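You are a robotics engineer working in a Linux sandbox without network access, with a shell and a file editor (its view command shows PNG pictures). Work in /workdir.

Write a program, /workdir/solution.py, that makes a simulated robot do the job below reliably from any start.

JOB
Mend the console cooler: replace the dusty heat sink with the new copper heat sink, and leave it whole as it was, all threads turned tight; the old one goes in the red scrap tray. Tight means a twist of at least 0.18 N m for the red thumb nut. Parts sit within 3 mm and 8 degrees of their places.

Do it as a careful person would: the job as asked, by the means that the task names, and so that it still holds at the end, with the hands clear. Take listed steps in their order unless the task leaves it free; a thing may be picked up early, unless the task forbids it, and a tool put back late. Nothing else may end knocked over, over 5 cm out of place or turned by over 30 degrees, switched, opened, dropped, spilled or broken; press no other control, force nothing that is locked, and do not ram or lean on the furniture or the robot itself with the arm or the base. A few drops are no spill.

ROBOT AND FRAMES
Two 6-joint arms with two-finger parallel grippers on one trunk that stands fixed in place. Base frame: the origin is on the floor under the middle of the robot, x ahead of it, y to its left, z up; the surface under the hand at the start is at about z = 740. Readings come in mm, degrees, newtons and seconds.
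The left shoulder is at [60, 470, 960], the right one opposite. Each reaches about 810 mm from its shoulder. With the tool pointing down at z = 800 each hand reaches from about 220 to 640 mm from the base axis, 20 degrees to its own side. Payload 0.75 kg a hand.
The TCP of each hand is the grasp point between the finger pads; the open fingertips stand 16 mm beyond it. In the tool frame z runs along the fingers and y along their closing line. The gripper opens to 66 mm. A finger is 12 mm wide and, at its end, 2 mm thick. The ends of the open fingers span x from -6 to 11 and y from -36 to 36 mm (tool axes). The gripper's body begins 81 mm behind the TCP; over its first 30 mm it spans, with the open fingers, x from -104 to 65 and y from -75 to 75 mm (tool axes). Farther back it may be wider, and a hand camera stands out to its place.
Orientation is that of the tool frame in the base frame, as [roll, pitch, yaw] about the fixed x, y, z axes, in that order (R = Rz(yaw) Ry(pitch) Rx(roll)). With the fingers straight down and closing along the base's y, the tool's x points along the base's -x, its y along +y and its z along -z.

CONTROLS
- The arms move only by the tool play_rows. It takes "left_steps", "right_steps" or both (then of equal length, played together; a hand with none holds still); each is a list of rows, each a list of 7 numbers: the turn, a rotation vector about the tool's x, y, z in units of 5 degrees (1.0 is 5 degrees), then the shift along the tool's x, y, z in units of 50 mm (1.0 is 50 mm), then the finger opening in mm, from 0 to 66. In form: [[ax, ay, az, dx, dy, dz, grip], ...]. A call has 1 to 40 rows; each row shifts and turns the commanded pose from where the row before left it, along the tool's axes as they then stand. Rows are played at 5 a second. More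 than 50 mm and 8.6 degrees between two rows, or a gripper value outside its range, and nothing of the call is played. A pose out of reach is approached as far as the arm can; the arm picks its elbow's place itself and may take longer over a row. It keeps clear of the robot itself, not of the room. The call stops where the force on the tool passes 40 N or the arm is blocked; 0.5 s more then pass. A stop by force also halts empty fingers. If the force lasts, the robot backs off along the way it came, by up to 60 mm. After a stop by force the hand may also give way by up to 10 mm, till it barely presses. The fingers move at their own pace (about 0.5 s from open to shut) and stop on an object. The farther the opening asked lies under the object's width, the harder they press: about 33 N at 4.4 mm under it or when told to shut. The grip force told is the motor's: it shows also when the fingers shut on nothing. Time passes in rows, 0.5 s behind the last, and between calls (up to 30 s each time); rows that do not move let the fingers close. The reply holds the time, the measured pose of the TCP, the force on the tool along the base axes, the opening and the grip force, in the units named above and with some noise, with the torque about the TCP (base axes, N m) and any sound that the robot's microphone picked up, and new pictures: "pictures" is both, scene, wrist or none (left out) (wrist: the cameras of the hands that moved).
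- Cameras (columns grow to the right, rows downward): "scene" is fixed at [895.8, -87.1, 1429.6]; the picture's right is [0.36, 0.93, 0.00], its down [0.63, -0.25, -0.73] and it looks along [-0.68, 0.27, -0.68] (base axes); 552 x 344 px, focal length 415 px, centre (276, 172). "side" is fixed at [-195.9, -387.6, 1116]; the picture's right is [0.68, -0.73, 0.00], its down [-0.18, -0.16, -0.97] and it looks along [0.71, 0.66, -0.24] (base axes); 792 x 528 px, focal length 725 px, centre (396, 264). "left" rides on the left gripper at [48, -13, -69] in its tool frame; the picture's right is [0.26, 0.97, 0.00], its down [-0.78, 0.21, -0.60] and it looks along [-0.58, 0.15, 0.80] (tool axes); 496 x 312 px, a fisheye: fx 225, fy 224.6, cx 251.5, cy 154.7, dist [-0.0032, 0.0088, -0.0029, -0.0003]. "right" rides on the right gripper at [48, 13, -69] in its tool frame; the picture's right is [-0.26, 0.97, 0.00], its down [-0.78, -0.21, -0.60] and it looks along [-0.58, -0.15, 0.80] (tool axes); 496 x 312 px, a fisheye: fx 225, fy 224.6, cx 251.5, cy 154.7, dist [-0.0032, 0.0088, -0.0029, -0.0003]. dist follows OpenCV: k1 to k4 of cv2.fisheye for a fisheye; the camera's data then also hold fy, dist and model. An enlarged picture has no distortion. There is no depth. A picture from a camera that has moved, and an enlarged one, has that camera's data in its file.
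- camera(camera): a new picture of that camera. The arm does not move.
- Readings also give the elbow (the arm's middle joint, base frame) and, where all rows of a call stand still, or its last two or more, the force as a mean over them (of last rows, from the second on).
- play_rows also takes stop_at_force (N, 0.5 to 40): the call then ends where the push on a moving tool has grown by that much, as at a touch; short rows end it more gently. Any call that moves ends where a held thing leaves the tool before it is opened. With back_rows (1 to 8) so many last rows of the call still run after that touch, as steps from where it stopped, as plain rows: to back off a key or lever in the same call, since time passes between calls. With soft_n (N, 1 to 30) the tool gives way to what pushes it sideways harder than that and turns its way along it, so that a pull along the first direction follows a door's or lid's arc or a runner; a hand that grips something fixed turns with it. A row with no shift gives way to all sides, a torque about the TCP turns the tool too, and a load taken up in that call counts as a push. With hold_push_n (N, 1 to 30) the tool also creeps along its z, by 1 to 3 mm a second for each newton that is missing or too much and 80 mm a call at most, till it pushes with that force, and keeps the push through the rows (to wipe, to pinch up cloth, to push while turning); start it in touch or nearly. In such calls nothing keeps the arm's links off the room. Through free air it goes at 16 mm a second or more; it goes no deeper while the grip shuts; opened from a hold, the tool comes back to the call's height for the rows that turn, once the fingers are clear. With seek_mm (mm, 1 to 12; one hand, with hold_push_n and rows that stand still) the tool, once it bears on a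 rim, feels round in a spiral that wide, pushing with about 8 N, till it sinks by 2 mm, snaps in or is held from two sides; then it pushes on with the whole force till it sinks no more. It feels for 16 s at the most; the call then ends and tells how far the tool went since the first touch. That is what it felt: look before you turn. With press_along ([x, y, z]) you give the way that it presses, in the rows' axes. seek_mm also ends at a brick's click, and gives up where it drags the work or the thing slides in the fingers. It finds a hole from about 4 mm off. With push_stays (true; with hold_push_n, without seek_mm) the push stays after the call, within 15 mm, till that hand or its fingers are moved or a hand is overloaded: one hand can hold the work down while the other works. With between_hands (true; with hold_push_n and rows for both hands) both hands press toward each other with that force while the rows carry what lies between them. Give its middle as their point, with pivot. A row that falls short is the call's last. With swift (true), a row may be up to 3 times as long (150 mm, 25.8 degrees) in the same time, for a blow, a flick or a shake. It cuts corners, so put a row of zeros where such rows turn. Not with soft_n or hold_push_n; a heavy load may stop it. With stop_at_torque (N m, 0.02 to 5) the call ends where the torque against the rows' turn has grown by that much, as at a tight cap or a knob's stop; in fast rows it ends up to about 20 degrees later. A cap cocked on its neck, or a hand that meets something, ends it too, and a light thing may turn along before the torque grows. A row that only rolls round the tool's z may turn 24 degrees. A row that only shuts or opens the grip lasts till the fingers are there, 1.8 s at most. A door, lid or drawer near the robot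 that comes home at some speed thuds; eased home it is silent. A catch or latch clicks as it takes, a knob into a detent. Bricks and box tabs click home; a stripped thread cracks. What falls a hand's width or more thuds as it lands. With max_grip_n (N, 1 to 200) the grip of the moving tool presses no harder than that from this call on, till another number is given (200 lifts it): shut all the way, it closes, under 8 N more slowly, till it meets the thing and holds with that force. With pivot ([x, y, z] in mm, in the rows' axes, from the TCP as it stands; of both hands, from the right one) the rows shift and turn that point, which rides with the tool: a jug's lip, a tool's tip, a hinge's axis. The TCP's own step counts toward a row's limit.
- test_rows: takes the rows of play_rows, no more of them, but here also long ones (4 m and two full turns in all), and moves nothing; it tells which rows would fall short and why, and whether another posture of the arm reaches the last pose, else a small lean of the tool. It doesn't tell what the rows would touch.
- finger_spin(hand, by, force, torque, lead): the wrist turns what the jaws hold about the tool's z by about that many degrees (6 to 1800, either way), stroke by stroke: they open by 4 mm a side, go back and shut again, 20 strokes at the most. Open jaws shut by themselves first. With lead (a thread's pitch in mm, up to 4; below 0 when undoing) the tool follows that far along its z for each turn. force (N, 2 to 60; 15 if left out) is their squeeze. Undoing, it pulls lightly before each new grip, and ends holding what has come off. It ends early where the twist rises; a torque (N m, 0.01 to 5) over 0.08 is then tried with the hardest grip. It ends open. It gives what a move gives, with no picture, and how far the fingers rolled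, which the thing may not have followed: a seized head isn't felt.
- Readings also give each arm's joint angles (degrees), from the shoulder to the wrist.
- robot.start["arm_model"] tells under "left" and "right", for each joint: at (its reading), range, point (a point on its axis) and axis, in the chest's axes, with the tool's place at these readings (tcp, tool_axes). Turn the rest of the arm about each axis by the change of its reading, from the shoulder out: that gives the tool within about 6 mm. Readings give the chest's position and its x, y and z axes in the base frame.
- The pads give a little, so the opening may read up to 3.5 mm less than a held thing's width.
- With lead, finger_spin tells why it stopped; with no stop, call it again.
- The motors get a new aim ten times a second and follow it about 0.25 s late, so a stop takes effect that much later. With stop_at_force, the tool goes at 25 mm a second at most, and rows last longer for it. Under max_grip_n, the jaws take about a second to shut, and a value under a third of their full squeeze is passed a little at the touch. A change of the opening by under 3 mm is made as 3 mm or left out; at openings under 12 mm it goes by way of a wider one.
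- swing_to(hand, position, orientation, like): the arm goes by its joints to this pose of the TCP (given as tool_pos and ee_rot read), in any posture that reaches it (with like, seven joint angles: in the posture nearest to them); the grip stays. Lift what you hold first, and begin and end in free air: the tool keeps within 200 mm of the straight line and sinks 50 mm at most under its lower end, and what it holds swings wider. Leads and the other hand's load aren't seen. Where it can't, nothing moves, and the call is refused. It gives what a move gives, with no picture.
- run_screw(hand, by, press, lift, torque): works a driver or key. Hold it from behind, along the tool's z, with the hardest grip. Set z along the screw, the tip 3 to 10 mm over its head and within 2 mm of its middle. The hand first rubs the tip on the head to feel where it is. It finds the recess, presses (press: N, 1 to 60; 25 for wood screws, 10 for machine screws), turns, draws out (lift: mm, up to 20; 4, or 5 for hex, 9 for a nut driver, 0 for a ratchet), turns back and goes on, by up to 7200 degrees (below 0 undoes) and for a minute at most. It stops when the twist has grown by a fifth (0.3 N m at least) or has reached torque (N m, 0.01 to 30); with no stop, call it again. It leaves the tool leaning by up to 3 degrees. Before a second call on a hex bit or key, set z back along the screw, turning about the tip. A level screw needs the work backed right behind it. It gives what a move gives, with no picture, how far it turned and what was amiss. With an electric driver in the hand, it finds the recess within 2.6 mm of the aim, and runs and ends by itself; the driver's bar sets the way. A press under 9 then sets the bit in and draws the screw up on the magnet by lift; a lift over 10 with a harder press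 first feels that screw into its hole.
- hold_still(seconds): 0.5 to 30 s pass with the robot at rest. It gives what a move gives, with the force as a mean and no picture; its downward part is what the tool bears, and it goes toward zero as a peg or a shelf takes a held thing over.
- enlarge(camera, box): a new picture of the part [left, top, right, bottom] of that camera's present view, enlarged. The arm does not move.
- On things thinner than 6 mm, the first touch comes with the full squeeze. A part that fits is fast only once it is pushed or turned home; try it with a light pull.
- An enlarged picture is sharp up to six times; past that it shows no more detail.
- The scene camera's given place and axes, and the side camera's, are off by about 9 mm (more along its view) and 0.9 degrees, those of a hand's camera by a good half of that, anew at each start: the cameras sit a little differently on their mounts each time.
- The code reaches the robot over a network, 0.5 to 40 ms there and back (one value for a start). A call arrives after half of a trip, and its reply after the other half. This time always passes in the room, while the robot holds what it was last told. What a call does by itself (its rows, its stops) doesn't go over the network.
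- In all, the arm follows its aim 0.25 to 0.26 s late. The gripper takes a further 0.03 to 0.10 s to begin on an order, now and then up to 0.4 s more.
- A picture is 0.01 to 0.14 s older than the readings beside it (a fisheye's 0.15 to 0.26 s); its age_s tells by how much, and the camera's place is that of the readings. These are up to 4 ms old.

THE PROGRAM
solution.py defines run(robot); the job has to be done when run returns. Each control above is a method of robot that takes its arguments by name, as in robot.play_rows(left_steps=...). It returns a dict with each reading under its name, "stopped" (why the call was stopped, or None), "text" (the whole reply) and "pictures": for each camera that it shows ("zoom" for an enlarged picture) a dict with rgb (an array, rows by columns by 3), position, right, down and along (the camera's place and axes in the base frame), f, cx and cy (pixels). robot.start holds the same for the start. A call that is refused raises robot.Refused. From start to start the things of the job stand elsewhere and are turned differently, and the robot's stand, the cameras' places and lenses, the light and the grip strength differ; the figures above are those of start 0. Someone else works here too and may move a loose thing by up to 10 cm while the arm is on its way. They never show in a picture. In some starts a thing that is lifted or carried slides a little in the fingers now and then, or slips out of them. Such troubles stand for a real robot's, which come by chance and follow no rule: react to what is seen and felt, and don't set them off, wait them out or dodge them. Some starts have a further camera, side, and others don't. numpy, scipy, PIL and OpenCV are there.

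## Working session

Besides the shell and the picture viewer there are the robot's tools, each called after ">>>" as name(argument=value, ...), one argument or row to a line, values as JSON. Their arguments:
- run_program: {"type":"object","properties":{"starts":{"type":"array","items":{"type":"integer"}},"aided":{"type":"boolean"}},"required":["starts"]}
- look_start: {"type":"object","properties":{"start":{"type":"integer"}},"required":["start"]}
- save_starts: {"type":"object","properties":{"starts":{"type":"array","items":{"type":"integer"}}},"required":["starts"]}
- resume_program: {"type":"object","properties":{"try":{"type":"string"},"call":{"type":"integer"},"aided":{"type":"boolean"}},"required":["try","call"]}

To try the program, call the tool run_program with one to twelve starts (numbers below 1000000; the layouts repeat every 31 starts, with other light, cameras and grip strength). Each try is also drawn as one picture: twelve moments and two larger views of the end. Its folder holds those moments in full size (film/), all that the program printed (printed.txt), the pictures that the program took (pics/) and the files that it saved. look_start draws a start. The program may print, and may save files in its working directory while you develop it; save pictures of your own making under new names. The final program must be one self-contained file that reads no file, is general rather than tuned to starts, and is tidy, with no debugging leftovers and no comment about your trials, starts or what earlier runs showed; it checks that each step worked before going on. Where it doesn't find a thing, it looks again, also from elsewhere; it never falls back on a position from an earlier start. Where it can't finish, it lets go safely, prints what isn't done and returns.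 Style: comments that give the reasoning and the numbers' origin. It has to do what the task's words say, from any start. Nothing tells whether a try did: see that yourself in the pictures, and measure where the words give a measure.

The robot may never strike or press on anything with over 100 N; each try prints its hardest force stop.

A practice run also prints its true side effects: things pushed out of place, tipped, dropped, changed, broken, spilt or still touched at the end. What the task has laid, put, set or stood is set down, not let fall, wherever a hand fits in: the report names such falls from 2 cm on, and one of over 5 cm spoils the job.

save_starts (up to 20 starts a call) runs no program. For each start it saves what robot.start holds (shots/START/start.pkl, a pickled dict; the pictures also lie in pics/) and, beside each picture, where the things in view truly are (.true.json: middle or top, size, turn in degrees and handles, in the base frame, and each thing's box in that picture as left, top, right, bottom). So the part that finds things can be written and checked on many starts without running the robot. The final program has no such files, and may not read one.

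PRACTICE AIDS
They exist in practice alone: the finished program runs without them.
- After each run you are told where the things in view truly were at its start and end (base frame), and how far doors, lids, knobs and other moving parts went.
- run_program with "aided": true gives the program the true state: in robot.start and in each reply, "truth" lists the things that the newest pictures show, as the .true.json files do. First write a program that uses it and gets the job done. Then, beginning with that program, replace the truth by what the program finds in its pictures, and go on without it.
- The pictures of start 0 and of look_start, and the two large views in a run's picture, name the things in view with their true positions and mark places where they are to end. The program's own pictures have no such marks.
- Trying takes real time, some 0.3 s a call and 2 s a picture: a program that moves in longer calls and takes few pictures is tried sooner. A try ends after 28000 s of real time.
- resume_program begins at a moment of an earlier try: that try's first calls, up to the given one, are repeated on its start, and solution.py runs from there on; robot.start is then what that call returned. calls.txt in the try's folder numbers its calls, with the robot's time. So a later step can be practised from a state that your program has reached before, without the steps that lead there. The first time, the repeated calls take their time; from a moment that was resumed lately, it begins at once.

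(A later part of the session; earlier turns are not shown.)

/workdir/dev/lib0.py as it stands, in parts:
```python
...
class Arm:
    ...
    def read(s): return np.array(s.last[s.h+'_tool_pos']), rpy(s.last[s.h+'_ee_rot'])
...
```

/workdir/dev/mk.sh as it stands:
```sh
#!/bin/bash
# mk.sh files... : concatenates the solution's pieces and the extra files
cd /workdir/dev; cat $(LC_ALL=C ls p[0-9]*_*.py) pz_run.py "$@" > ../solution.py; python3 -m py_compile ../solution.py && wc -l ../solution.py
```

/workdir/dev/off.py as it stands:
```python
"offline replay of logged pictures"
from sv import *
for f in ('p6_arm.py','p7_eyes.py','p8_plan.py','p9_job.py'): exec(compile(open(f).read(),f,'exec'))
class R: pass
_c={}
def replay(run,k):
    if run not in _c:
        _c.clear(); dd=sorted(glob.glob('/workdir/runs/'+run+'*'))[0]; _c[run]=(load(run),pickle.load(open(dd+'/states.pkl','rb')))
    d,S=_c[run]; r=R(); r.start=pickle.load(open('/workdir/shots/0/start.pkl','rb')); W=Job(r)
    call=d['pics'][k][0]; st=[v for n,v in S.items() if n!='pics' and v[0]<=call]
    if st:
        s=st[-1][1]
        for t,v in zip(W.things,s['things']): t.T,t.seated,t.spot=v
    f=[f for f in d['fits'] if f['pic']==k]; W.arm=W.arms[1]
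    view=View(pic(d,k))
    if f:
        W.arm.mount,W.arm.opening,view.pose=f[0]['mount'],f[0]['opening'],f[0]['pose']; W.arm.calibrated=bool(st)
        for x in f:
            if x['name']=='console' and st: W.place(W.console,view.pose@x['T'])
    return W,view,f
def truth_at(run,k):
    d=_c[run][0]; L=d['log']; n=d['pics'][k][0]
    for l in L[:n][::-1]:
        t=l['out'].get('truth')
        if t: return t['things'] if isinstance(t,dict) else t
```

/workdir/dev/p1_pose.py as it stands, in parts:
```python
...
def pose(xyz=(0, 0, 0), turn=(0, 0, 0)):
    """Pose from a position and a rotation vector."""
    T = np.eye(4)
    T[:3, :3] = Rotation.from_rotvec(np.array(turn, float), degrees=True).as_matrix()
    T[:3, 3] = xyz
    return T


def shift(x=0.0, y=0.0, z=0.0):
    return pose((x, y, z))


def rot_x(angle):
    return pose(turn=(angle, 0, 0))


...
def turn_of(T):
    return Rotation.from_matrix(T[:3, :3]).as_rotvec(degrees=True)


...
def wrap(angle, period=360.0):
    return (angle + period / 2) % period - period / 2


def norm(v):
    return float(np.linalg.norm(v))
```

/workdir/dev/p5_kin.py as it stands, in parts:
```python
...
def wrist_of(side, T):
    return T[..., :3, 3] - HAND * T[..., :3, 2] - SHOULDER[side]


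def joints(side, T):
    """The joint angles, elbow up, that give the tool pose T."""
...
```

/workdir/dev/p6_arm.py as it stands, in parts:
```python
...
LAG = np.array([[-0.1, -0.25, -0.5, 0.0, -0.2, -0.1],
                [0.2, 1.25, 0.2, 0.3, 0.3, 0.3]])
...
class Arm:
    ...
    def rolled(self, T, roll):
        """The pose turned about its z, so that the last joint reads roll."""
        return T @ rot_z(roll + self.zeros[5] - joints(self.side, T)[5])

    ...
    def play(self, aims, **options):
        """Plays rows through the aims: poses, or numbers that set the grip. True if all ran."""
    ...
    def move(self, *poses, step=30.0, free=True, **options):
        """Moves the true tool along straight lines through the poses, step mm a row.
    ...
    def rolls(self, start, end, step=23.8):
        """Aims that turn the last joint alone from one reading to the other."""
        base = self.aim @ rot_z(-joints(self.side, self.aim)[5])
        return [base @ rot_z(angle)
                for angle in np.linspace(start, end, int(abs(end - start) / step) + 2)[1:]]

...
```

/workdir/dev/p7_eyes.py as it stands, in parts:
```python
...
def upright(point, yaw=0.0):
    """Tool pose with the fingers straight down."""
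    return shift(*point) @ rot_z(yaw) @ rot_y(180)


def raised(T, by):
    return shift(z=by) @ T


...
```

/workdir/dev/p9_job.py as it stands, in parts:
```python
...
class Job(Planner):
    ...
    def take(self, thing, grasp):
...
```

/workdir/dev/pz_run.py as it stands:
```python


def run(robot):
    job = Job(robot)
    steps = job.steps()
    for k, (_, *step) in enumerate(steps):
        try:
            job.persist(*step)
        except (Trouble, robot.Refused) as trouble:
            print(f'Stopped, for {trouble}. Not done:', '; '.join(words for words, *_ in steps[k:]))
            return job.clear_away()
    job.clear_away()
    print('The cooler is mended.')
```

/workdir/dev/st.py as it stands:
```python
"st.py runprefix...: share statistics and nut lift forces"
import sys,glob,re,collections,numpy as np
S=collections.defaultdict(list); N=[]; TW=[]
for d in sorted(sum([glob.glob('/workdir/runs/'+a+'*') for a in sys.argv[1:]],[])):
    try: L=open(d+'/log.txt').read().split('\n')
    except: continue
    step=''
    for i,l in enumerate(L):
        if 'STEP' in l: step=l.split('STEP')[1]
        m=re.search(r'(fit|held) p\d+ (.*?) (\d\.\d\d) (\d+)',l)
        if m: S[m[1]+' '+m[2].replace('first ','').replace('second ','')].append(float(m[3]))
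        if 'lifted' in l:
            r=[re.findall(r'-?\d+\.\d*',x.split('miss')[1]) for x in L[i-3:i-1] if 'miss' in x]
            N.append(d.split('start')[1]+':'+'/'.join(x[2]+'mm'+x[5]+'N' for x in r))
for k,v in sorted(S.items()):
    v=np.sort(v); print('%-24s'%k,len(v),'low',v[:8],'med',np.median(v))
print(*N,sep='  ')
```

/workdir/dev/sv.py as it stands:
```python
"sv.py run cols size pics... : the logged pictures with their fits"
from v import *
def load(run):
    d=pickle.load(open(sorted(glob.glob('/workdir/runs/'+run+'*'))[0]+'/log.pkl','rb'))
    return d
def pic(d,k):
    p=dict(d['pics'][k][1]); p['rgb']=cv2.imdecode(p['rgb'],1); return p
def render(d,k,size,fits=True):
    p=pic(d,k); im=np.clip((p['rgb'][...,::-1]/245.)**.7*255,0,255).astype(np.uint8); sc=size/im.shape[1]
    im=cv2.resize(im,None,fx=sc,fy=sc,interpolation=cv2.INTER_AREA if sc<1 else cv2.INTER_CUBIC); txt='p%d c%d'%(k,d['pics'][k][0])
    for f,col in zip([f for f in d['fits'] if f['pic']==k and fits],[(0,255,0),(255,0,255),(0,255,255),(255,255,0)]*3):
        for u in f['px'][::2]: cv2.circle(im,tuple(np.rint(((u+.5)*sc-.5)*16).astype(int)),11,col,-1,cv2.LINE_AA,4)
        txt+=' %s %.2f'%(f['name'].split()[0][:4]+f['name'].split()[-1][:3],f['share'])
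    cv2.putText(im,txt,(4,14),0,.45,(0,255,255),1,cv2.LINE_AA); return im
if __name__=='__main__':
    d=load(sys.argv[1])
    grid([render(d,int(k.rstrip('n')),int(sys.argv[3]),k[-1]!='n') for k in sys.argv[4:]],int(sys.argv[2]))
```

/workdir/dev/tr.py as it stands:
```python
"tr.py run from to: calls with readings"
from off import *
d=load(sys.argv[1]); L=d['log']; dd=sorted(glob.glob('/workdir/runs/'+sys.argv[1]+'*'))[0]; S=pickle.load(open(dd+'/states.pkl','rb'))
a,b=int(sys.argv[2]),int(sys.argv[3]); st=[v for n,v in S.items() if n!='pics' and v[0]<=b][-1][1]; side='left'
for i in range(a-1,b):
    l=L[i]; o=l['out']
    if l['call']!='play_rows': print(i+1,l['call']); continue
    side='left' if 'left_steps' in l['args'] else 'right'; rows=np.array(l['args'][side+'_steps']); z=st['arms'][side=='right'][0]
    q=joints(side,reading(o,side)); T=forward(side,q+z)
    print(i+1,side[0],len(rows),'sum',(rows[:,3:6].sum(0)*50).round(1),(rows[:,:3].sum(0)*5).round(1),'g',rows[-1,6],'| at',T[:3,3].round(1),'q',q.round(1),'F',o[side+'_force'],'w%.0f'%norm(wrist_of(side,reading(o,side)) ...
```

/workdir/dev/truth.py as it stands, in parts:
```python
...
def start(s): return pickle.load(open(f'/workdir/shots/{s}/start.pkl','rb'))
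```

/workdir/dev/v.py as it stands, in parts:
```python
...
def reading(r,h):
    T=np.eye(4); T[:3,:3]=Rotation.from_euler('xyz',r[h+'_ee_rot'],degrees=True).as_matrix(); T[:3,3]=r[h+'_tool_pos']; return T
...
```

```bash
cd /workdir/dev; python3 tr.py 036_start9 108 127;  python3 tr.py 036_start9 268 287; python3 st.py 035 036 | cut -c1-150
```

```text
108 l 3 sum [ 0.  -0.2 -4. ] [ 0. -0.  0.] g 0.0 | at [371.6 111.8 870.6] q [-48.9  29.8  83.3   0.3  66.3   4. ] F [0.3, -1.4, -6.0] w490 26.9 
109 l 2 sum [ 0.  0. -4.] [-0.  0.  0.] g 0.0 | at [371.3 112.7 873.9] q [-48.9  29.5  83.1   0.3  66.9   4. ] F [0.9, -0.4, -5.9] w490 26.9 
110 l 3 sum [ -0.   -1.3 -11.1] [-0.   0.   0.3] g 0.0 | at [369.8 112.6 885.3] q [-49.   28.4  82.7   0.3  68.3   4.1] F [0.5, -0.9, -5.5] w492 26.9 
111 l 4 sum [  0.2   3.2 -15.1] [-0.   0.  -0.4] g 0.0 | at [369.1 113.  900.1] q [-49.1  27.3  81.6   0.4  70.6   4.1] F [0.3, -0.5, -5.6] w495 26.9 
112 l 28 sum [-168.3  157.8   98.9] [ -1.5   1.2 -88.3] g 0.0 | at [609.1 325.5 821.2] q [-14.4  53.4  49.5  -0.5  76.4 -49.7] F [2.1, -0.6, 2.7] w572 26.9 
113 hold_still
114 enlarge
115 l 3 sum [ 0.5  0.8 14.6] [ 0.1 -0.5 -0. ] g 0.0 | at [608.8 325.5 806.1] q [-14.4  54.2  51.1  -0.6  73.7 -49.7] F [2.3, 0.6, 3.5] w569 26.9 
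116 l 3 sum [-2.7  0.1  5.8] [ 0.1 -0.7  0.1] g 0.0 | at [611.3 327.4 800.1] q [-14.4  54.6  51.6   0.2  72.3 -49.8] F [3.2, -0.8, 2.7] w569 26.9 
117 l 1 sum [ -2.   -8.9 -12.9] [ 1.4 -0.7  0.3] g 0.0 | at [615.1 325.8 805.8] q [-14.5  54.5  50.5   0.3  72.7 -49.8] F [-15.1, 3.9, 1.0] w571 26.9 
118 l 7 sum [ -4.8  -5.6 -39.2] [ 1.  -0.8 -0. ] g 0.0 | at [616.3 323.6 827.3] q [-14.6  54.   47.2  -0.1  77.  -49.7] F [2.1, 0.0, -5.8] w576 26.9 
119 l 7 sum [ -2.3  -2.5 -62.2] [-0.4  0.3 -0.1] g 0.0 | at [618.5 323.4 890.3] q [-14.5  52.5  37.9  -0.   88.  -49.7] F [1.3, -0.4, -5.7] w589 26.9 
120 l 32 sum [ 62.4 207.6  85.9] [ 1.2  2.1 89.8] g 0.0 | at [604.4 388.9 823.2] q [-8.1 48.  59.6 -0.7 70.9 46.5] F [2.9, -1.1, 2.2] w553 26.4 
121 hold_still
122 enlarge
123 l 3 sum [ 1.6  0.7 14.7] [-0.3  0.4  0.3] g 0.0 | at [604.6 391.  808.1] q [-8.1 49.1 60.6 -0.1 68.7 47.1] F [-0.9, -1.3, 3.3] w551 26.4 
124 l 4 sum [1.4 0.6 8. ] [-0.   0.1 -0.4] g 0.0 | at [604.6 391.1 800. ] q [-8.1 49.8 60.9 -0.1 67.6 46.8] F [2.8, -1.2, 3.3] w550 26.4 
125 l 1 sum [ -9.8   2.2 -12.8] [-1.2 -1.6  0.5] g 0.0 | at [605.3 389.7 800.8] q [-8.2 49.8 60.8 -0.2 67.6 46.9] F [-4.7, 1.1, -2.2] w550 26.4 
126 l 7 sum [ -3.4   3.6 -34.7] [-0.7 -0.7 -0. ] g 0.0 | at [607.7 388.9 825. ] q [-8.2 48.4 58.6 -0.2 71.2 46.9] F [1.5, -0.7, -6.2] w555 26.4 
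127 l 7 sum [ -3.3   3.5 -67.1] [-0.   0.  -0.1] g 0.0 | at [610.7 388.1 892.3] q [-8.2 45.4 51.  -0.3 81.8 46.9] F [1.2, -0.7, -5.4] w570 26.4 
268 l 5 sum [ -0.1  -0.  -11. ] [-0.  0.  0.] g 0.0 | at [377.5  63.7 853.3] q [-52.   39.2  70.1   0.4  70.6  30.1] F [2.1, -1.2, -5.9] w528 49.1 
269 l 6 sum [ -0.6  -1.  -15. ] [ 0.3 -0.2  0.3] g 0.0 | at [377.1  64.  868.4] q [-52.   38.2  68.8   0.4  73.   30.3] F [1.3, -0.3, -6.3] w531 49.1 
270 l 16 sum [319.5 122.3  63.2] [0.8 1.5 1.7] g 0.0 | at [471.5 383.5 822.7] q [-11.3  25.5 101.5  -1.   52.1  73.4] F [2.1, 0.9, 3.1] w427 49.1 
271 hold_still
272 enlarge
273 l 3 sum [ 0.  -3.1 13.8] [-0.2  0.2  0.3] g 0.0 | at [469.  384.1 809. ] q [-11.5  26.7 102.6  -0.5  49.8  73.3] F [1.8, -0.4, 3.0] w423 49.1 
274 l 3 sum [3.1 2.5 6.2] [-0.5  0.1 -0.2] g 0.0 | at [470.8 384.5 803. ] q [-11.4  27.3 103.   -0.5  48.   73.6] F [2.1, -1.2, 2.6] w422 49.1 
275 l 4 sum [ 0.1 -0.2  7.9] [ 0. -0.  0.] g 0.0 | at [470.4 384.8 794.9] q [-11.4  28.3 103.3  -0.4  46.9  73.2] F [2.1, -0.9, 3.4] w421 49.1 
276 l 4 sum [ 0.1 -0.2  7.9] [ 0.  -0.   0.4] g 0.0 | at [470.7 385.2 787.5] q [-11.4  29.4 103.2  -0.3  46.1  73.6] F [1.4, -0.2, 2.5] w421 49.1 
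277 l 1 sum [ -6.2   9.4 -10.1] [-1.4 -1.  -0.2] g 0.0 | at [473.9 384.2 788.9] q [-11.4  29.5 102.7  -0.4  46.1  73.6] F [-4.7, 1.5, -2.1] w423 49.1 
278 l 7 sum [ -2.3   7.6 -32.2] [-1.2 -0.3 -0.1] g 0.0 | at [478.8 382.5 814.6] q [-11.4  26.9 101.1  -0.7  49.9  73.6] F [0.6, 0.5, -6.1] w429 49.1 
279 l 8 sum [ -3.8   7.4 -78.9] [-0.3 -0.3 -0.1] g 0.0 | at [483.6 381.  892.4] q [-11.5  19.9  95.2  -0.6  62.8  73.5] F [0.7, -0.4, -5.7] w450 49.1 
280 l 11 sum [ 54.9 110.9  82.8] [2.6 1.7 0.4] g 0.0 | at [595.8 441.  827.6] q [-2.8 44.7 65.1 -0.3 68.8 82. ] F [3.5, 0.5, 3.3] w540 49.1 
281 hold_still
282 enlarge
283 l 3 sum [ 0.  -0.2 14.9] [-0.2 -0.  -0. ] g 0.0 | at [597.2 440.9 812.9] q [-2.8 46.1 65.5 -0.3 66.9 82.1] F [1.2, -0.5, 2.6] w539 49.1 
284 l 5 sum [ 2.6  4.2 -6.1] [-1.5  0.  -0.1] g 0.0 | at [599.5 443.7 811.4] q [-2.7 46.1 65.7  0.1 65.8 82.2] F [8.8, -0.4, -0.2] w539 49.1 
285 l 1 sum [-7.6 10.6 -6.7] [-1.  -0.5  0.2] g 0.0 | at [608.3 441.7 821.5] q [-2.7 46.5 62.9 -0.2 67.4 82.2] F [-12.5, 0.1, 1.2] w545 49.1 
286 l 7 sum [ -2.   13.6 -43.6] [-1.7 -0.3 -0. ] g 0.0 | at [615.6 440.4 846.8] q [-2.8 46.2 58.5 -0.2 72.  82. ] F [1.1, -0.6, -6.1] w555 49.1 
287 l 5 sum [ -1.5  10.  -46. ] [-0.2 -0.  -0.4] g 0.0 | at [623.4 440.  892.3] q [-2.8 45.9 50.1 -0.2 80.6 82. ] F [1.4, -0.3, -5.9] w571 49.1 
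fit air collar           44 low [0.22 0.63 0.64 0.67 0.68 0.68 0.69 0.69] med 0.76
fit clamp bar            84 low [0.48 0.57 0.61 0.62 0.67 0.72 0.74 0.74] med 0.83
fit console              906 low [0.18 0.23 0.35 0.44 0.48 0.52 0.58 0.58] med 0.87
fit copper heat sink     80 low [0.23 0.32 0.32 0.32 0.33 0.35 0.35 0.37] med 0.87
fit dusty heat sink      23 low [0.71 0.73 0.75 0.75 0.76 0.77 0.77 0.81] med 0.85
fit fan                  35 low [0.11 0.72 0.74 0.75 0.75 0.77 0.78 0.82] med 0.86
fit job board            24 low [0.35 0.4  0.43 0.55 0.61 0.61 0.69 0.69] med 0.84
fit scrap tray           55 low [0.81 0.82 0.83 0.84 0.84 0.85 0.86 0.86] med 0.91
fit thumb nut            549 low [0.   0.17 0.19 0.2  0.2  0.2  0.2  0.2 ] med 0.61
held air collar          29 low [0.69 0.71 0.71 0.71 0.71 0.72 0.72 0.72] med 0.73
held clamp bar           47 low [0.7  0.73 0.74 0.74 0.74 0.74 0.74 0.75] med 0.8
held copper heat sink    20 low [0.8  0.81 0.82 0.83 0.83 0.83 0.84 0.84] med 0.85
held dusty heat sink     17 low [0.7  0.73 0.73 0.75 0.76 0.77 0.77 0.79] med 0.79
held fan                 31 low [0.72 0.72 0.73 0.75 0.76 0.77 0.77 0.78] med 0.82
held thumb nut           70 low [0.42 0.45 0.45 0.5  0.53 0.54 0.58 0.59] med 0.66
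1:-1.6mm-5.8N/-1.8mm-4.8N  1:-0.7mm-6.3N/-1.1mm-5.4N  11:-1.mm-5.5N/0.9mm-3.9N  11:1.mm-3.4N/-2.mm-5.6N  11:3.6mm-2.7N/0.7mm-5.1N  18:2.8mm-4.1N/-2.4m
```

```bash
cd /workdir/dev; cat > lg.py <<'E'
"lg.py run from to [every]: reading minus integrated aim, by joints"
from off import *
run=sys.argv[1]; d=load(run); L=d['log']; st=pickle.load(open('/workdir/shots/%d/start.pkl'%(int(run.split('start')[1])%31),'rb'))
a,b=int(sys.argv[2]),int(sys.argv[3]); aim={s:reading(st,s) for s in('left','right')}; last={s:joints(s,aim[s]) for s in aim}
for i,l in enumerate(L[:b]):
    if l['call']!='play_rows': continue
    o=l['out']; side='left' if 'left_steps' in l['args'] else 'right'
    for r in np.array(l['args'][side+'_steps']): aim[side]=aim[side]@pose(r[3:6]*50,r[:3]*5)
    q=joints(side,reading(o,side))
    if i+1>=a: print(i+1,side[0],len(l['args'][side+'_steps']),'dq',(q-last[side]).round(1),'lag',wrap(q-joints(side,aim[side])).round(2),'F',o[side+'_force'],'w%.0f/%.0f'%(norm(wrist_of(side,reading(o,side))),norm(wrist_of(side,aim[side]))),(o['stopped'] or '')[:20])
    last[side]=q
    if o['stopped']: aim[side]=reading(o,side)
E
python3 lg.py 036_start9 1 120 | awk 'NR<=26 || NR>=58'
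```

```text
1 l 6 dq [ -2.9 -22.2  17.3   0.1   3.3  17.2] lag [ 0.01  0.5  -0.36  0.01 -0.29 -0.64] F [7.9, -1.6, 2.4] w379/377 
2 r 16 dq [-35.9 -53.9  58.3   0.5  -6.2 -56.8] lag [-0.71  0.15 -0.06  0.82 -0.23 -1.09] F [7.5, 1.8, 2.3] w378/377 
3 r 3 dq [ 0.1  0.5  0.1 -0.  -0.1  0.4] lag [-0.89 -0.84  0.78  0.8  -0.31 -1.07] F [-3.8, -1.5, -3.1] w377/380 
5 r 3 dq [ 0.1 -0.  -0.  -0.2  0.   0.7] lag [-0.77 -0.86  0.76  0.88 -0.25 -0.87] F [0.7, -0.6, 0.1] w377/380 
6 l 12 dq [-33.   41.7 -49.3   0.2   8.9   0.2] lag [-0.15 -0.11  0.63  0.5  -0.17 -0.39] F [-7.6, 10.5, -4.8] w541/543 
11 l 5 dq [ 1.7  9.4 -4.5  0.  -5.2  0.3] lag [-0.19  0.17 -0.13  0.61  0.51 -0.11] F [-9.3, 11.0, -2.7] w552/551 
16 l 17 dq [  3.5  -2.4   6.5   0.7  -4.4 101.5] lag [-0.35  2.05 -1.33  0.67  0.96 -0.43] F [10.4, -12.0, 1.6] w537/533 
19 l 26 dq [  -6.     1.     6.5   -0.6  -16.7 -162.6] lag [ 0.06 -0.08 -0.43  0.58  0.44 -0.24] F [0.2, 0.2, 2.5] w520/519 
22 l 15 dq [  2.3   6.4 -14.2  -0.2  17.2 -89.1] lag [-0.14  0.05  0.22  0.5   0.09  0.5 ] F [-9.6, 11.7, -2.7] w554/555 
25 l 27 dq [  0.5  -1.6   7.9   0.2  -6.7 170.1] lag [-0.24  1.66 -0.33  0.76  0.03 -0.39] F [9.8, -13.1, -0.3] w536/535 
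28 l 18 dq [ -4.3  -4.9 -15.4  -0.2  20.4 -83.7] lag [-0.03  1.65 -0.34  0.54  0.17  0.03] F [10.7, -15.4, 5.2] w569/569 
31 l 11 dq [ 21.4 -42.9  56.   -0.2 -14.4  24.1] lag [-0.33  0.56 -0.07  0.33 -0.27 -0.16] F [7.7, -4.7, 3.5] w405/405 
36 l 12 dq [ -6.4  48.8 -66.4   0.7   9.4  -6.8] lag [ 0.18  0.89 -0.72  0.11  0.51  0.15] F [4.0, -1.3, 2.0] w586/585 
39 l 9 dq [-18.8  -0.3  11.2   3.7 -37.4 -19.6] lag [-0.16  1.32 -0.59  0.37  0.28  0.09] F [7.0, -10.9, 4.3] w568/567 
44 l 6 dq [-9.4 -3.   1.3 -1.  11.3 -8.8] lag [-0.3   2.   -0.34  0.76  0.25 -0.11] F [6.3, -18.8, 4.0] w565/565 
47 l 37 dq [ 20.7  -3.6  29.2  -3.3   0.1 241.3] lag [ 0.03 -0.04 -0.51  0.31  0.18 -0.01] F [0.5, -1.6, 2.4] w492/491 
50 l 3 dq [-0.1  0.5  1.4  0.  -1.9 -0.1] lag [ 0.33 -0.14 -0.39  0.42  0.08  0.26] F [1.2, -1.0, 3.9] w488/487 
51 l 2 dq [-0.1  0.7  0.3 -0.  -1.  -0. ] lag [ 0.3  -0.08 -0.53  0.37  0.1   0.4 ] F [1.6, -1.0, 3.8] w487/485 
52 l 2 dq [-0.1  0.3  0.6  0.2 -0.8 -0.8] lag [ 0.21 -0.13 -0.25  0.53 -0.17 -0.27] F [0.3, -0.6, 2.5] w485/484 
53 l 1 dq [-0.   0.2  0.1 -0.1 -0.4  0.7] lag [-0.18 -0.16  0.32  0.71 -0.29 -0.22] F [-0.7, 2.0, 1.9] w485/486 
54 l 1 dq [ 0.1  0.1 -0.1 -0.   0.1 -0.2] lag [-0.2  -0.07  0.34  0.68 -0.46 -0.07] F [-4.9, 5.5, 1.1] w485/486 
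55 l 3 dq [ 0.   0.  -0.1  0.1  0.2 -0. ] lag [ 0.05  0.79 -0.06  0.67 -0.14 -0.2 ] F [1.5, -1.7, -1.0] w485/485 
56 l 14 dq [   0.1   -0.1   -0.    -0.1    0.1 -331.3] lag [ 0.12  0.68 -0.1   0.56 -0.01  0.62] F [0.8, -0.7, 2.5] w485/485 
57 l 16 dq [ -0.   -0.    0.1  -0.   -0.3 330.9] lag [ 0.11  0.65  0.02  0.52 -0.32 -0.48] F [3.9, -4.6, -0.2] w485/485 
60 l 3 dq [ 0.   0.  -0.  -0.   0.1  0.3] lag [ 0.06  0.8  -0.05  0.56 -0.18 -0.13] F [3.0, -4.6, 0.1] w485/485 
61 l 14 dq [   0.    -0.1    0.     0.     0.  -331.5] lag [ 0.06  0.7  -0.05  0.59 -0.16  0.34] F [3.4, -4.1, 0.1] w485/485 
107 l 2 dq [ 0.  -0.2 -0.2 -0.   0.4  0. ] lag [ 0.11  1.77  0.21  0.43 -0.13  0.42] F [0.0, 0.1, -6.1] w489/489 
108 l 3 dq [-0.  -0.3 -0.4 -0.   0.5 -0. ] lag [ 0.11  1.74  0.05  0.4  -0.24  0.44] F [0.3, -1.4, -6.0] w490/490 
109 l 2 dq [ 0.  -0.3 -0.2  0.   0.7  0. ] lag [ 0.15  1.77  0.15  0.39 -0.17  0.49] F [0.9, -0.4, -5.9] w490/491 
110 l 3 dq [-0.1 -1.2 -0.4 -0.   1.3  0.1] lag [ 0.16  1.45  0.61  0.37 -0.51  0.37] F [0.5, -0.9, -5.5] w492/494 
111 l 4 dq [-0.1 -1.1 -1.2  0.1  2.3  0. ] lag [-0.28  1.39  0.76  0.45 -0.5   0.37] F [0.3, -0.5, -5.6] w495/498 
112 l 28 dq [ 34.7  26.2 -32.   -0.9   5.8 -53.8] lag [-0.33  0.9  -2.73 -0.17  1.46  0.14] F [2.1, -0.6, 2.7] w572/567 
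115 l 3 dq [ 0.   0.7  1.6 -0.  -2.7 -0.1] lag [-0.2   1.04 -2.96 -0.59  1.56  0.34] F [2.3, 0.6, 3.5] w569/564 
116 l 3 dq [-0.   0.4  0.4  0.8 -1.5 -0. ] lag [-0.27  0.99 -2.82 -0.3   1.39  0.37] F [3.2, -0.8, 2.7] w569/563 
117 l 1 dq [-0.1 -0.  -1.1  0.1  0.4  0. ] lag [-0.03  1.38 -2.15  0.12  1.2   0.25] F [-15.1, 3.9, 1.0] w571/567 
118 l 7 dq [-0.1 -0.5 -3.3 -0.3  4.3  0. ] lag [-0.11  3.35 -2.5  -0.22  1.44  0.25] F [2.1, 0.0, -5.8] w576/572 
119 l 7 dq [ 0.  -1.5 -9.3  0.1 11.   0. ] lag [-0.09  3.24 -2.4  -0.17  1.12  0.35] F [1.3, -0.4, -5.7] w589/586 
120 l 32 dq [  6.5  -4.5  21.7  -0.7 -17.1  96.3] lag [-0.39  0.92 -2.69 -0.44  1.54 -0.04] F [2.9, -1.1, 2.2] w553/547 
```

```bash
cd /workdir/dev; cat > dfit.py <<'E'
from off import *
def data(run):
    d=load(run); L=d['log']; n=int(run.split('start')[1]); f='/workdir/shots/%d/start.pkl'%n
    st=pickle.load(open(f,'rb')); aim={s:reading(st,s) for s in('left','right')}; a0=dict(aim); last={s:joints(s,aim[s]) for s in aim}; out={s:[] for s in aim}; dead=set()
    for i,l in enumerate(L):
        if l['call']!='play_rows': continue
        o=l['out']; side='left' if 'left_steps' in l['args'] else 'right'; rows=np.array(l['args'][side+'_steps']); qs=[joints(side,aim[side])]
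        for r in rows: aim[side]=aim[side]@pose(r[3:6]*50,r[:3]*5); qs.append(joints(side,aim[side]))
        q=joints(side,reading(o,side))
        if o['stopped']: dead.add(side)
        if side not in dead and len(rows)>=5:
            dq=qs[-1]-qs[-3]; dq0=qs[-1]-qs[-2]; out[side].append((aim[side],q,np.where((np.abs(dq)>1)&(dq*dq0>0),np.sign(dq),0)))
    return a0,out
for run in sys.argv[1:]:
    a0,out=data(run)
    for s,rows in out.items():
        if len(rows)<20: continue
        P=shift(*a0[s][:3,3])
        def res(x,useD=1):
            D=P@pose(x[:3]*useD,x[3:6]*useD)@inv(P); lag=LAG+x[6:].reshape(2,6)
            r=[np.where(g>0,wrap(q-joints(s,D@A))-lag[0],np.where(g<0,wrap(q-joints(s,D@A))-lag[1],0)) for A,q,g in rows]
            return np.r_[np.concatenate(r),x[6:]*.7,x[:6]*.01]
        x=least_squares(res,np.zeros(18),loss='soft_l1',f_scale=.3); x0=least_squares(lambda x:res(x,0),np.zeros(18),loss='soft_l1',f_scale=.3)
        print(run,s,len(rows),'D',x.x[:6].round(1),'nominal turn',turn_of(upright((0,0,0))@inv(a0[s])).round(1),'rms %.2f vs %.2f'%(x.fun.std(),x0.fun.std()),(LAG+x.x[6:].reshape(2,6)).round(1).tolist())
E
python3 dfit.py 036_start{9,6,8,25,30} 035_start{2,11,19}
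```

```text
036_start9 left 70 D [ 3.2  1.1  1.6  1.6  0.2 -1. ] nominal turn [-0.2 -0.8  0.1] rms 0.20 vs 0.37 [[-0.1, 0.0, -1.3, 0.2, -0.3, -0.6], [0.2, 1.7, -0.6, 0.3, -0.1, 0.4]]
036_start6 right 129 D [ 1.2 -1.9  3.2 -0.  -0.3 -0.8] nominal turn [ 0.3 -0.7  0.1] rms 0.15 vs 0.18 [[0.0, -0.2, 0.0, -0.3, -0.5, -0.3], [0.1, 1.4, 1.4, 0.3, -0.2, 0.3]]
036_start8 right 138 D [-0.1  1.1  5.1 -0.1 -0.4 -0.7] nominal turn [ 0.2 -0.7 -0.1] rms 0.19 vs 0.33 [[0.1, -0.4, 0.3, 0.1, -0.5, -0.6], [0.0, 1.0, 1.2, 0.2, 0.1, 0.2]]
036_start25 right 129 D [-2.7  1.1  0.2 -0.3 -0.2 -0.4] nominal turn [ 0.5 -0.7 -0.2] rms 0.27 vs 0.29 [[-0.3, -0.6, -0.2, -0.0, -0.4, -0.7], [0.4, 0.6, 0.9, -0.1, 0.1, 0.1]]
036_start30 right 72 D [-0.4  1.7 -0.2  0.  -0.1 -1. ] nominal turn [ 0.5 -0.6 -0. ] rms 0.11 vs 0.24 [[0.0, -0.3, -0.3, 0.1, -0.4, -0.8], [0.1, 1.1, 0.6, 0.3, 0.3, 0.1]]
035_start2 left 63 D [-2.1 -1.8  3.8 -0.8  0.2 -0. ] nominal turn [-0.6 -0.5  0.2] rms 0.12 vs 0.14 [[-0.0, 0.2, -0.4, 0.0, -0.1, -0.1], [0.1, 1.3, 0.2, 0.3, 0.5, 0.7]]
035_start2 right 80 D [ 3.7 -3.5  5.4  0.7 -0.4 -0.5] nominal turn [ 0.8 -0.6 -0.3] rms 0.17 vs 0.19 [[-0.1, 0.3, -0.3, -0.0, -0.2, -0.4], [0.2, 1.3, 0.7, 0.3, 0.3, 0.4]]
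035_start11 left 56 D [-0.6 -0.7  3.6 -0.9 -0.4 -0.3] nominal turn [-0.7 -0.5  0.2] rms 0.11 vs 0.14 [[-0.1, 0.3, -0.3, -0.0, 0.1, -0.4], [0.2, 1.3, 0.3, 0.3, 0.7, 0.5]]
035_start11 right 87 D [ 0.3 -0.9  6.3  0.5 -0.5 -0.3] nominal turn [ 0.7 -0.6 -0.2] rms 0.19 vs 0.20 [[0.1, 0.0, 0.2, -0.0, -0.5, -0.4], [-0.0, 1.3, 0.8, 0.2, -0.1, 0.4]]
035_start19 left 133 D [ 0.2  0.4  6.9 -0.6 -0.5 -0.5] nominal turn [-0.5 -0.6  0.1] rms 0.20 vs 0.21 [[-0.1, 0.4, -0.2, 0.0, -0.5, -0.7], [0.2, 1.8, 1.1, 0.3, -0.0, 0.0]]
```

```bash
cd /workdir/dev; python3 - <<'E'
exec(open('off.py').read())
run='036_start9'; d=load(run); L=d['log']; st=pickle.load(open('/workdir/shots/9/start.pkl','rb')); aim={s:reading(st,s) for s in('left','right')}
for i,l in enumerate(L[:112]):
    if l['call']!='play_rows': continue
    side='left' if 'left_steps' in l['args'] else 'right'
    for r in np.array(l['args'][side+'_steps']):
        aim[side]=aim[side]@pose(r[3:6]*50,r[:3]*5)
        if i==111: print(aim[side][:3,3].round(),joints(side,aim[side]).round(1),'%.0f'%norm(wrist_of(side,aim[side])))
print(L[111]['out']['text']); print(L[111]['out']['time']-L[110]['out']['time'])
E
python3 lg.py 036_start9 120 290 | awk '$3>=9' | grep -v "14 dq\|16 dq\|15 dq" | cut -c1-150
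```

```text
[376. 109. 918.] [-48.8  25.9  80.8  -0.1  71.1   3.7] 498
[381. 122. 915.] [-47.3  25.   82.7  -0.1  70.2   0.5] 492
[387. 134. 913.] [-45.7  24.3  84.5  -0.1  69.3  -2.6] 486
[394. 146. 912.] [-44.1  23.8  85.5  -0.1  68.9  -5.9] 483
[401. 158. 912.] [-42.4  23.3  86.3  -0.2  68.5  -9.1] 481
[409. 169. 911.] [-40.7  23.   86.9  -0.2  68.2 -12.3] 478
[416. 181. 911.] [-39.   22.7  87.5  -0.2  67.9 -15.5] 477
[424. 193. 910.] [-37.2  22.5  87.9  -0.2  67.7 -18.8] 475
[431. 204. 910.] [-35.5  22.3  88.2  -0.2  67.5 -22. ] 474
[439. 216. 909.] [-33.8  22.3  88.4  -0.3  67.4 -25.2] 474
[446. 228. 909.] [-32.   22.3  88.5  -0.3  67.3 -28.4] 473
[455. 238. 904.] [-30.3  23.2  88.   -0.3  67.3 -31.6] 475
[464. 249. 900.] [-28.5  24.2  87.3  -0.3  67.3 -34.9] 477
[471. 261. 899.] [-26.8  24.4  87.   -0.3  67.6 -38.1] 478
[478. 273. 899.] [-25.1  24.7  86.6  -0.3  68.  -41.3] 480
[485. 285. 899.] [-23.4  25.1  86.   -0.3  68.1 -44.5] 481
[493. 297. 898.] [-21.7  25.5  85.4  -0.3  68.3 -47.8] 483
[500. 309. 898.] [-20.   26.1  84.6  -0.4  68.6 -51. ] 486
[507. 320. 897.] [-18.3  26.7  83.7  -0.4  68.9 -54.2] 489
[525. 322. 898.] [-17.5  29.6  78.6  -0.4  71.  -53.4] 504
[542. 324. 898.] [-16.7  32.8  73.2  -0.4  73.2 -52.7] 519
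[559. 326. 898.] [-16.   36.1  67.3  -0.4  75.8 -52. ] 535
[576. 327. 898.] [-15.3  39.8  60.8  -0.4  78.7 -51.2] 550
[593. 329. 898.] [-14.7  43.9  53.2  -0.4  82.1 -50.5] 566
[610. 331. 898.] [-14.1  48.8  44.1  -0.4  86.3 -49.8] 581
[608. 331. 868.] [-14.1  49.7  48.2  -0.4  81.9 -49.8] 575
[608. 331. 843.] [-14.1  50.9  50.6  -0.4  78.3 -49.8] 570
[608. 331. 819.] [-14.1  52.5  52.3  -0.4  74.9 -49.8] 567
time: 199.2
left_tool_pos: [612.5, 326.2, 823.7]
left_ee_rot: [-179.2, 0.0, -144.6]
left_force: [2.1, -0.6, 2.7]
left_wrist_torque: [-0.03, 0.23, 0.03]
left_opening: 26.9
left_gripper_force: 18.8
left_joint angles: [14.4, 53.5, 0.0, 49.5, 0.6, 76.4, 49.7]
left_elbow: [327.9, 400.9, 1091.2]
right_tool_pos: [298.8, -381.9, 1040.1]
right_ee_rot: [179.9, 0.3, -159.9]
right_force: [0.5, 0.3, 0.2]
right_wrist_torque: [-0.02, 0.02, -0.01]
right_opening: 66.0
right_gripper_force: 0.1
right_joint angles: [20.1, -19.8, 0.0, 114.1, 0.1, 85.4, -0.1]
right_elbow: [16.9, -486.0, 1261.8]
left joints allow a turn about the tool's z of: [220.0, -120.0]
chest position: [0.0, 0.1, 960.2]
chest axes: [[1.0, 0.0, 0.0], [0.0, 1.0, 0.0], [0.0, 0.0, 1.0]]
6.199999999999989
120 l 32 dq [  6.5  -4.5  21.7  -0.7 -17.1  96.3] lag [-0.39  0.92 -2.69 -0.44  1.54 -0.04] F [2.9, -1.1, 2.2] w553/547 
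128 l 25 dq [ -0.7 -10.1  32.6   0.5 -22.3 -91.2] lag [-0.39  0.45 -1.93 -0.35  1.04  0.27] F [1.6, -0.6, 3.5] w489/483 
144 l 40 dq [-45.7   6.4 -32.8   1.1  27.  209.9] lag [-0.03 -0.06 -0.5   0.55  0.11  0.27] F [2.2, -2.8, 3.6] w569/568 
195 l 27 dq [   0.    -0.9   -5.    -0.3    5.7 -168.3] lag [-0.09  1.62 -0.64  0.58  0.64  1.26] F [-1.3, 1.0, -3.4] w580/579 
211 l 18 dq [ 45.1 -38.5  83.1  -0.7 -44.7  47.8] lag [ 0.35  0.29 -2.22 -0.44  1.16  1.81] F [1.0, -0.2, 3.2] w309/299 
227 l 17 dq [-42.4  21.7 -64.    1.8  43.9 -15.7] lag [-0.02 -0.03 -0.33  0.37  0.63  0.92] F [-8.0, 10.1, -1.6] w537/536 
241 l 18 dq [ 32.9 -26.   57.7  -1.2 -32.5 -54.6] lag [ 0.29  0.03 -1.86 -0.32  1.13  1.82] F [0.8, -0.3, 3.0] w328/320 
256 l 19 dq [-33.   19.6 -57.7   1.   39.7  54. ] lag [ 0.15 -0.22 -0.21  0.39  0.54  1.02] F [-3.0, 5.5, 1.7] w531/531 
280 l 11 dq [  8.7  24.8 -30.1   0.2   6.1   8.5] lag [-0.53  1.54 -4.07 -0.46  2.19  0.61] F [3.5, 0.5, 3.3] w540/530 
```

```bash
cd /workdir/dev; cat > e10.py <<'E'

def run(robot):
    np.set_printoptions(precision=2, suppress=True, linewidth=170)
    arm=Arm(robot,'left')
    def lag(tag): print(tag,'lag',wrap(arm.read_q-joints('left',arm.aim)).round(2),'off',(arm.read-arm.aim)[:3,3].round(1),'t',arm.reply['time'])
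    def tour(tag):
        for p in ((380,60,1040),(350,450,1040),(330,700,1040)):
            arm.play([upright(np.array(p)+(0,0,40)),upright(p)]); lag(tag+str(p))
    def sync(T):
        r=robot.swing_to(hand='left',position=T[:3,3].tolist(),orientation=Rotation.from_matrix(T[:3,:3]).as_euler('xyz',degrees=True).tolist(),like=arm.reply['left_joint angles'])
        arm.take(r); arm.aim=T.copy(); print([l for l in r['text'].split('\n') if not l.startswith(('left_','right_','chest'))]); lag('synced')
    lag('start'); tour('raw')
    sync(arm.aim); tour('sync')
    arm.play([arm.rolled(upright((380,200,1040)),166)])
    for k in range(12):
        arm.play(arm.rolls(166+.01*k,-166)); arm.play(arm.rolls(-165.3+.1*k,166)); arm.play([arm.aim@shift(.3*(-1)**k,.2,.1)@rot_x(.07)])
    arm.play(arm.rolls(166,0))
    tour('rolled'); sync(arm.aim); tour('sync'); sync(arm.aim@shift(0,0,-8)); arm.play([arm.aim]); lag('held'); sync(arm.aim); arm.play([arm.aim]); lag('held')
E
./mk.sh e10.py; head -c 900 ../runs/036_start9/calls.txt
```

```text
1826 ../solution.py
1 1.8 s play_rows
2 5.6 s play_rows
3 6.7 s play_rows
4 6.8 s camera
5 8.8 s play_rows
6 11.7 s play_rows
7 12.7 s hold_still
8 12.7 s camera
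9 14.2 s hold_still
10 14.3 s enlarge
11 17.3 s play_rows
12 18.4 s hold_still
13 18.4 s enlarge
14 19.5 s hold_still
15 19.5 s enlarge
16 24.0 s play_rows
17 25.0 s hold_still
18 25.0 s enlarge
19 31.3 s play_rows
20 32.3 s hold_still
21 32.3 s enlarge
22 36.3 s play_rows
23 37.3 s hold_still
24 37.3 s enlarge
25 43.6 s play_rows
26 44.6 s hold_still
27 44.6 s enlarge
28 49.1 s play_rows
29 50.2 s hold_still
30 50.2 s camera
31 56.3 s play_rows
32 57.3 s hold_still
33 57.3 s camera
34 59.0 s hold_still
35 59.0 s enlarge
36 63.1 s play_rows
37 64.1 s hold_still
38 64.1 s camera
39 67.5 s play_rows
40 68.6 s hold_still
41 68.6 s camera
42 70.7 s hold_still
43 70.8 s enlarge
44 76.8 s play_rows
45 77.8 s hold_still
46 77.8 s camera
47 87.9 s play_row
```

>>> run_program(
  starts=[9],
  aided=true,
)

```text
start 9: the program ran to its end; ended at 129 s after 56 calls; force stops 1, the hardest at 58 N; side effects: none; picture: runs/037_start9/film.png
truly, at the start (base frame, mm): open games console middle [376.0, 65.0, 801.0], turned -82.0 degrees; copper heat sink middle [484.0, -102.0, 768.0], turned -66.0 degrees; blue air collar middle [381.0, 66.0, 813.0], turned -82.0 degrees; processor fan middle [381.0, 66.0, 822.0], turned -82.0 degrees; clamp bar middle [381.0, 66.0, 834.0], turned -82.0 degrees; red thumb nut middle [374.0, 113.0, 846.0], turned -82.0 degrees; red thumb nut middle [388.0, 18.0, 846.0], turned -82.0 degrees; dusty heat sink middle [381.0, 66.0, 787.0], turned -82.0 degrees; scrap tray top [411.0, 257.0, 756.0], turned -85.0 degrees; beige job board middle [379.0, 8.0, 746.0], turned -85.0 degrees; red scrap tray middle [411.0, 257.0, 766.0], turned -85.0 degrees; console cooler leaflet middle [670.0, 2.0, 873.0], turned -85.0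 degrees
truly, at the end (base frame, mm): open games console middle [376.0, 65.0, 801.0], turned -82.0 degrees; copper heat sink middle [484.0, -102.0, 768.0], turned -66.0 degrees; blue air collar middle [381.0, 66.0, 813.0], turned -82.0 degrees; processor fan middle [381.0, 66.0, 822.0], turned -82.0 degrees; clamp bar middle [381.0, 66.0, 834.0], turned -82.0 degrees; red thumb nut middle [374.0, 113.0, 846.0], turned -82.0 degrees; red thumb nut middle [388.0, 18.0, 846.0], turned -82.0 degrees; dusty heat sink middle [381.0, 66.0, 787.0], turned -82.0 degrees; scrap tray top [411.0, 257.0, 756.0], turned -85.0 degrees; beige job board middle [379.0, 8.0, 746.0], turned -85.0 degrees; console cooler leaflet middle [670.0, 2.0, 873.0], turned -85.0 degrees; red scrap tray middle [411.0, 257.0, 766.0], turned -85.0 degrees
start lag [0. 0. 0. 0. 0. 0.] off [0. 0. 0.] t 0.0
raw(380, 60, 1040) lag [  0.84   7.51 -21.77   0.38  14.51   0.93] off [ 3.8  9.3 37. ] t 2.1
raw(350, 450, 1040) lag [ 1.75  0.49 -7.47 -0.32  7.47  1.84] off [ 2.3  7.7 36.6] t 4.9
raw(330, 700, 1040) lag [ 1.43  1.18 -8.99 -0.72  8.06  1.28] off [-0.1  8.4 39.7] t 6.9
['time: 7.8']
synced lag [ 0.42  1.19 -0.04 -0.31  0.17  0.24] off [-0.1  1.9 -7.2] t 7.8
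sync(380, 60, 1040) lag [  1.07   7.57 -21.25   0.19  14.69   0.57] off [ 4.3 11.  34.1] t 11.5
sync(350, 450, 1040) lag [ 1.18  0.8  -7.49  0.13  7.99  0.99] off [ 1.1  6.4 35.1] t 14.2
sync(330, 700, 1040) lag [ 0.82  1.26 -9.17  0.04  8.41  0.52] off [ 0.3  7.2 40.1] t 16.1
rolled(380, 60, 1040) lag [  7.97   3.51 -21.16  -0.09  18.43  -3.87] off [33.2 67.9 69.6] t 112.2
rolled(350, 450, 1040) lag [11.64 -7.26 -7.24 -0.21 15.88 -0.5 ] off [-47.8  52.   72.2] t 115.0
rolled(330, 700, 1040) lag [0. 0. 0. 0. 0. 0.] off [0. 0. 0.] t 117.0
['time: 117.8', 'stops so far: 1, the hardest at 58 N']
synced lag [-0.06  0.31 -0.27 -0.03  0.51 -0.47] off [ 0.2 -0.4 -0.3] t 117.8
sync(380, 60, 1040) lag [  0.89   5.95 -18.27   0.22  13.06   0.4 ] off [ 2.8 10.5 35. ] t 121.2
sync(350, 450, 1040) lag [ 1.12  0.62 -7.27  0.04  7.76  0.82] off [ 0.8  5.8 34.9] t 123.9
sync(330, 700, 1040) lag [ 0.87  0.7  -8.57  0.24  8.46  0.48] off [-2.8  5.8 40.5] t 125.8
['time: 126.7', 'stops so far: 1, the hardest at 58 N']
synced lag [ 0.15  0.82 -0.32  0.22  0.37  0.03] off [-0.2  2.  -3.4] t 126.7
held lag [0.15 0.76 0.08 0.2  0.17 0.04] off [-0.9  1.4 -5.1] t 127.4
['time: 128.1', 'stops so far: 1, the hardest at 58 N']
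synced lag [0.15 0.76 0.1  0.2  0.15 0.04] off [-0.9  1.4 -5.2] t 128.1
held lag [0.14 0.75 0.13 0.2  0.13 0.03] off [-0.9  1.3 -5.3] t 128.8
```

```bash
cd /workdir/dev; cat > e10.py <<'E'

def run(robot):
    np.set_printoptions(precision=2, suppress=True, linewidth=170)
    arm=Arm(robot,'left')
    def lag(tag): print(tag,'lag',wrap(arm.read_q-joints('left',arm.aim)).round(2),'off',(arm.read-arm.aim)[:3,3].round(1),'t',arm.reply['time'],arm.reply['stopped'] or '')
    def tour(tag):
        for p in ((380,60,1040),(350,450,1040),(330,700,1040),(380,200,1040)):
            arm.lag=LAG.copy(); arm.move(upright(np.array(p)+(0,0,40)),upright(p),free=False); lag(tag+str(p))
    def sync(T):
        r=robot.swing_to(hand='left',position=T[:3,3].tolist(),orientation=Rotation.from_matrix(T[:3,:3]).as_euler('xyz',degrees=True).tolist(),like=arm.reply['left_joint angles'])
        arm.take(r); arm.aim=T.copy(); lag('synced')
    lag('start'); tour('raw')
    arm.play([raised(arm.aim,40),arm.aim]); lag('fast'); arm.take(robot.hold_still(seconds=0.5)); lag('wait')
    sync(arm.aim); tour('sync')
    arm.move(arm.rolled(upright((380,200,1040)),166),free=False)
    for k in range(12):
        arm.play(arm.rolls(166+.01*k,-166)); arm.play(arm.rolls(-165.3+.1*k,166)); arm.play([arm.aim@shift(.3*(-1)**k,.2,.1)@rot_x(.07)])
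    arm.play(arm.rolls(166,0))
    tour('rolled'); sync(arm.aim); tour('sync'); sync(arm.aim@shift(0,0,-8)); arm.play([arm.aim]); lag('held'); sync(arm.aim@shift(0,0,-8)); arm.play([arm.aim]); lag('held')
E
./mk.sh e10.py
```

```text
1827 ../solution.py
```

>>> run_program(
  starts=[9],
  aided=true,
)

```text
start 9: the program ran to its end; ended at 158 s after 62 calls; force stops 0; side effects: none; picture: runs/038_start9/film.png
truly, at the start (base frame, mm): open games console middle [376.0, 65.0, 801.0], turned -82.0 degrees; copper heat sink middle [484.0, -102.0, 768.0], turned -66.0 degrees; blue air collar middle [381.0, 66.0, 813.0], turned -82.0 degrees; processor fan middle [381.0, 66.0, 822.0], turned -82.0 degrees; clamp bar middle [381.0, 66.0, 834.0], turned -82.0 degrees; red thumb nut middle [374.0, 113.0, 846.0], turned -82.0 degrees; red thumb nut middle [388.0, 18.0, 846.0], turned -82.0 degrees; dusty heat sink middle [381.0, 66.0, 787.0], turned -82.0 degrees; scrap tray top [411.0, 257.0, 756.0], turned -85.0 degrees; beige job board middle [379.0, 8.0, 746.0], turned -85.0 degrees; red scrap tray middle [411.0, 257.0, 766.0], turned -85.0 degrees; console cooler leaflet middle [670.0, 2.0, 873.0], turned -85.0 degrees
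truly, at the end (base frame, mm): open games console middle [376.0, 65.0, 801.0], turned -82.0 degrees; copper heat sink middle [484.0, -102.0, 768.0], turned -66.0 degrees; blue air collar middle [381.0, 66.0, 813.0], turned -82.0 degrees; processor fan middle [381.0, 66.0, 822.0], turned -82.0 degrees; clamp bar middle [381.0, 66.0, 834.0], turned -82.0 degrees; red thumb nut middle [374.0, 113.0, 846.0], turned -82.0 degrees; red thumb nut middle [388.0, 18.0, 846.0], turned -82.0 degrees; dusty heat sink middle [381.0, 66.0, 787.0], turned -82.0 degrees; scrap tray top [411.0, 257.0, 756.0], turned -85.0 degrees; beige job board middle [379.0, 8.0, 746.0], turned -85.0 degrees; red scrap tray middle [411.0, 257.0, 766.0], turned -85.0 degrees; console cooler leaflet middle [670.0, 2.0, 873.0], turned -85.0 degrees
start lag [0. 0. 0. 0. 0. 0.] off [0. 0. 0.] t 0.0 
raw(380, 60, 1040) lag [0. 0. 0. 0. 0. 0.] off [0. 0. 0.] t 2.7 
raw(350, 450, 1040) lag [-1.01  0.01  0.76 -0.24 -0.77 -0.56] off [-0.9 -5.9 -4. ] t 6.3 
raw(330, 700, 1040) lag [-0.62 -0.12  1.37 -0.51 -0.75 -0.38] off [ 1.3 -6.2 -6.3] t 9.0 
raw(380, 200, 1040) lag [-0.57  1.12 -0.13 -0.45 -0.19  0.04] off [-1.6 -6.1 -7.5] t 13.3 
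fast lag [-0.6   1.11 -0.17 -0.37 -0.07  0.  ] off [-1.8 -5.9 -7.2] t 14.2 
wait lag [-0.56  1.1   0.23 -0.43 -0.38  0.05] off [-2.  -5.6 -9.2] t 15.3 
synced lag [-0.12  1.06  0.26 -0.29 -0.39 -0.02] off [ 0.3 -2.7 -9.1] t 16.0 
sync(380, 60, 1040) lag [0. 0. 0. 0. 0. 0.] off [0. 0. 0.] t 18.1 
sync(350, 450, 1040) lag [-0.96 -0.13  0.77 -0.45 -0.55 -0.69] off [-1.9 -6.3 -3.3] t 21.6 
sync(330, 700, 1040) lag [-0.49 -0.6   1.81 -0.49 -0.85 -0.14] off [-0.8 -6.8 -5.7] t 24.4 
sync(380, 200, 1040) lag [-0.62  1.04  0.1  -0.51 -0.27 -0.31] off [-2.5 -6.1 -8.1] t 28.7 
rolled(380, 60, 1040) lag [0. 0. 0. 0. 0. 0.] off [0. 0. 0.] t 130.7 
rolled(350, 450, 1040) lag [-0.54 -0.21  0.29 -1.02 -0.4   0.16] off [-0.5 -6.2 -0.4] t 134.2 
rolled(330, 700, 1040) lag [-0.35  0.21  0.73 -1.21 -0.34  0.75] off [ 3.  -5.8 -5. ] t 136.9 
rolled(380, 200, 1040) lag [-0.61  0.65 -0.4  -0.77  0.01  0.09] off [-2.9 -6.9 -2.6] t 141.3 
synced lag [-0.25  0.7   0.06  0.03 -0.21  0.05] off [ 0.1 -2.3 -5.4] t 142.0 
sync(380, 60, 1040) lag [0. 0. 0. 0. 0. 0.] off [0. 0. 0.] t 144.1 
sync(350, 450, 1040) lag [-1.34 -0.36  0.92 -0.26 -0.35 -1.09] off [-3.6 -7.4 -2.9] t 147.7 
sync(330, 700, 1040) lag [-0.49 -0.79  1.86 -0.21 -0.69 -0.27] off [-2.2 -6.7 -4.8] t 150.4 
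sync(380, 200, 1040) lag [-0.88  1.02  0.03 -0.56  0.04 -0.37] off [-4.5 -7.1 -7.6] t 154.7 
synced lag [-0.03  1.07  0.82 -0.23 -0.12 -0.13] off [ -1.2  -0.3 -12.1] t 155.5 
held lag [-0.09  1.05  0.7  -0.09  0.02 -0.19] off [ -1.2  -0.2 -11.3] t 156.2 
synced lag [-0.08  0.99  1.04 -0.08 -0.13 -0.18] off [ -1.5   0.2 -12.7] t 156.9 
held lag [-0.11  0.94  1.06 -0.01 -0.17 -0.21] off [ -1.5   0.2 -12.4] t 157.7
```

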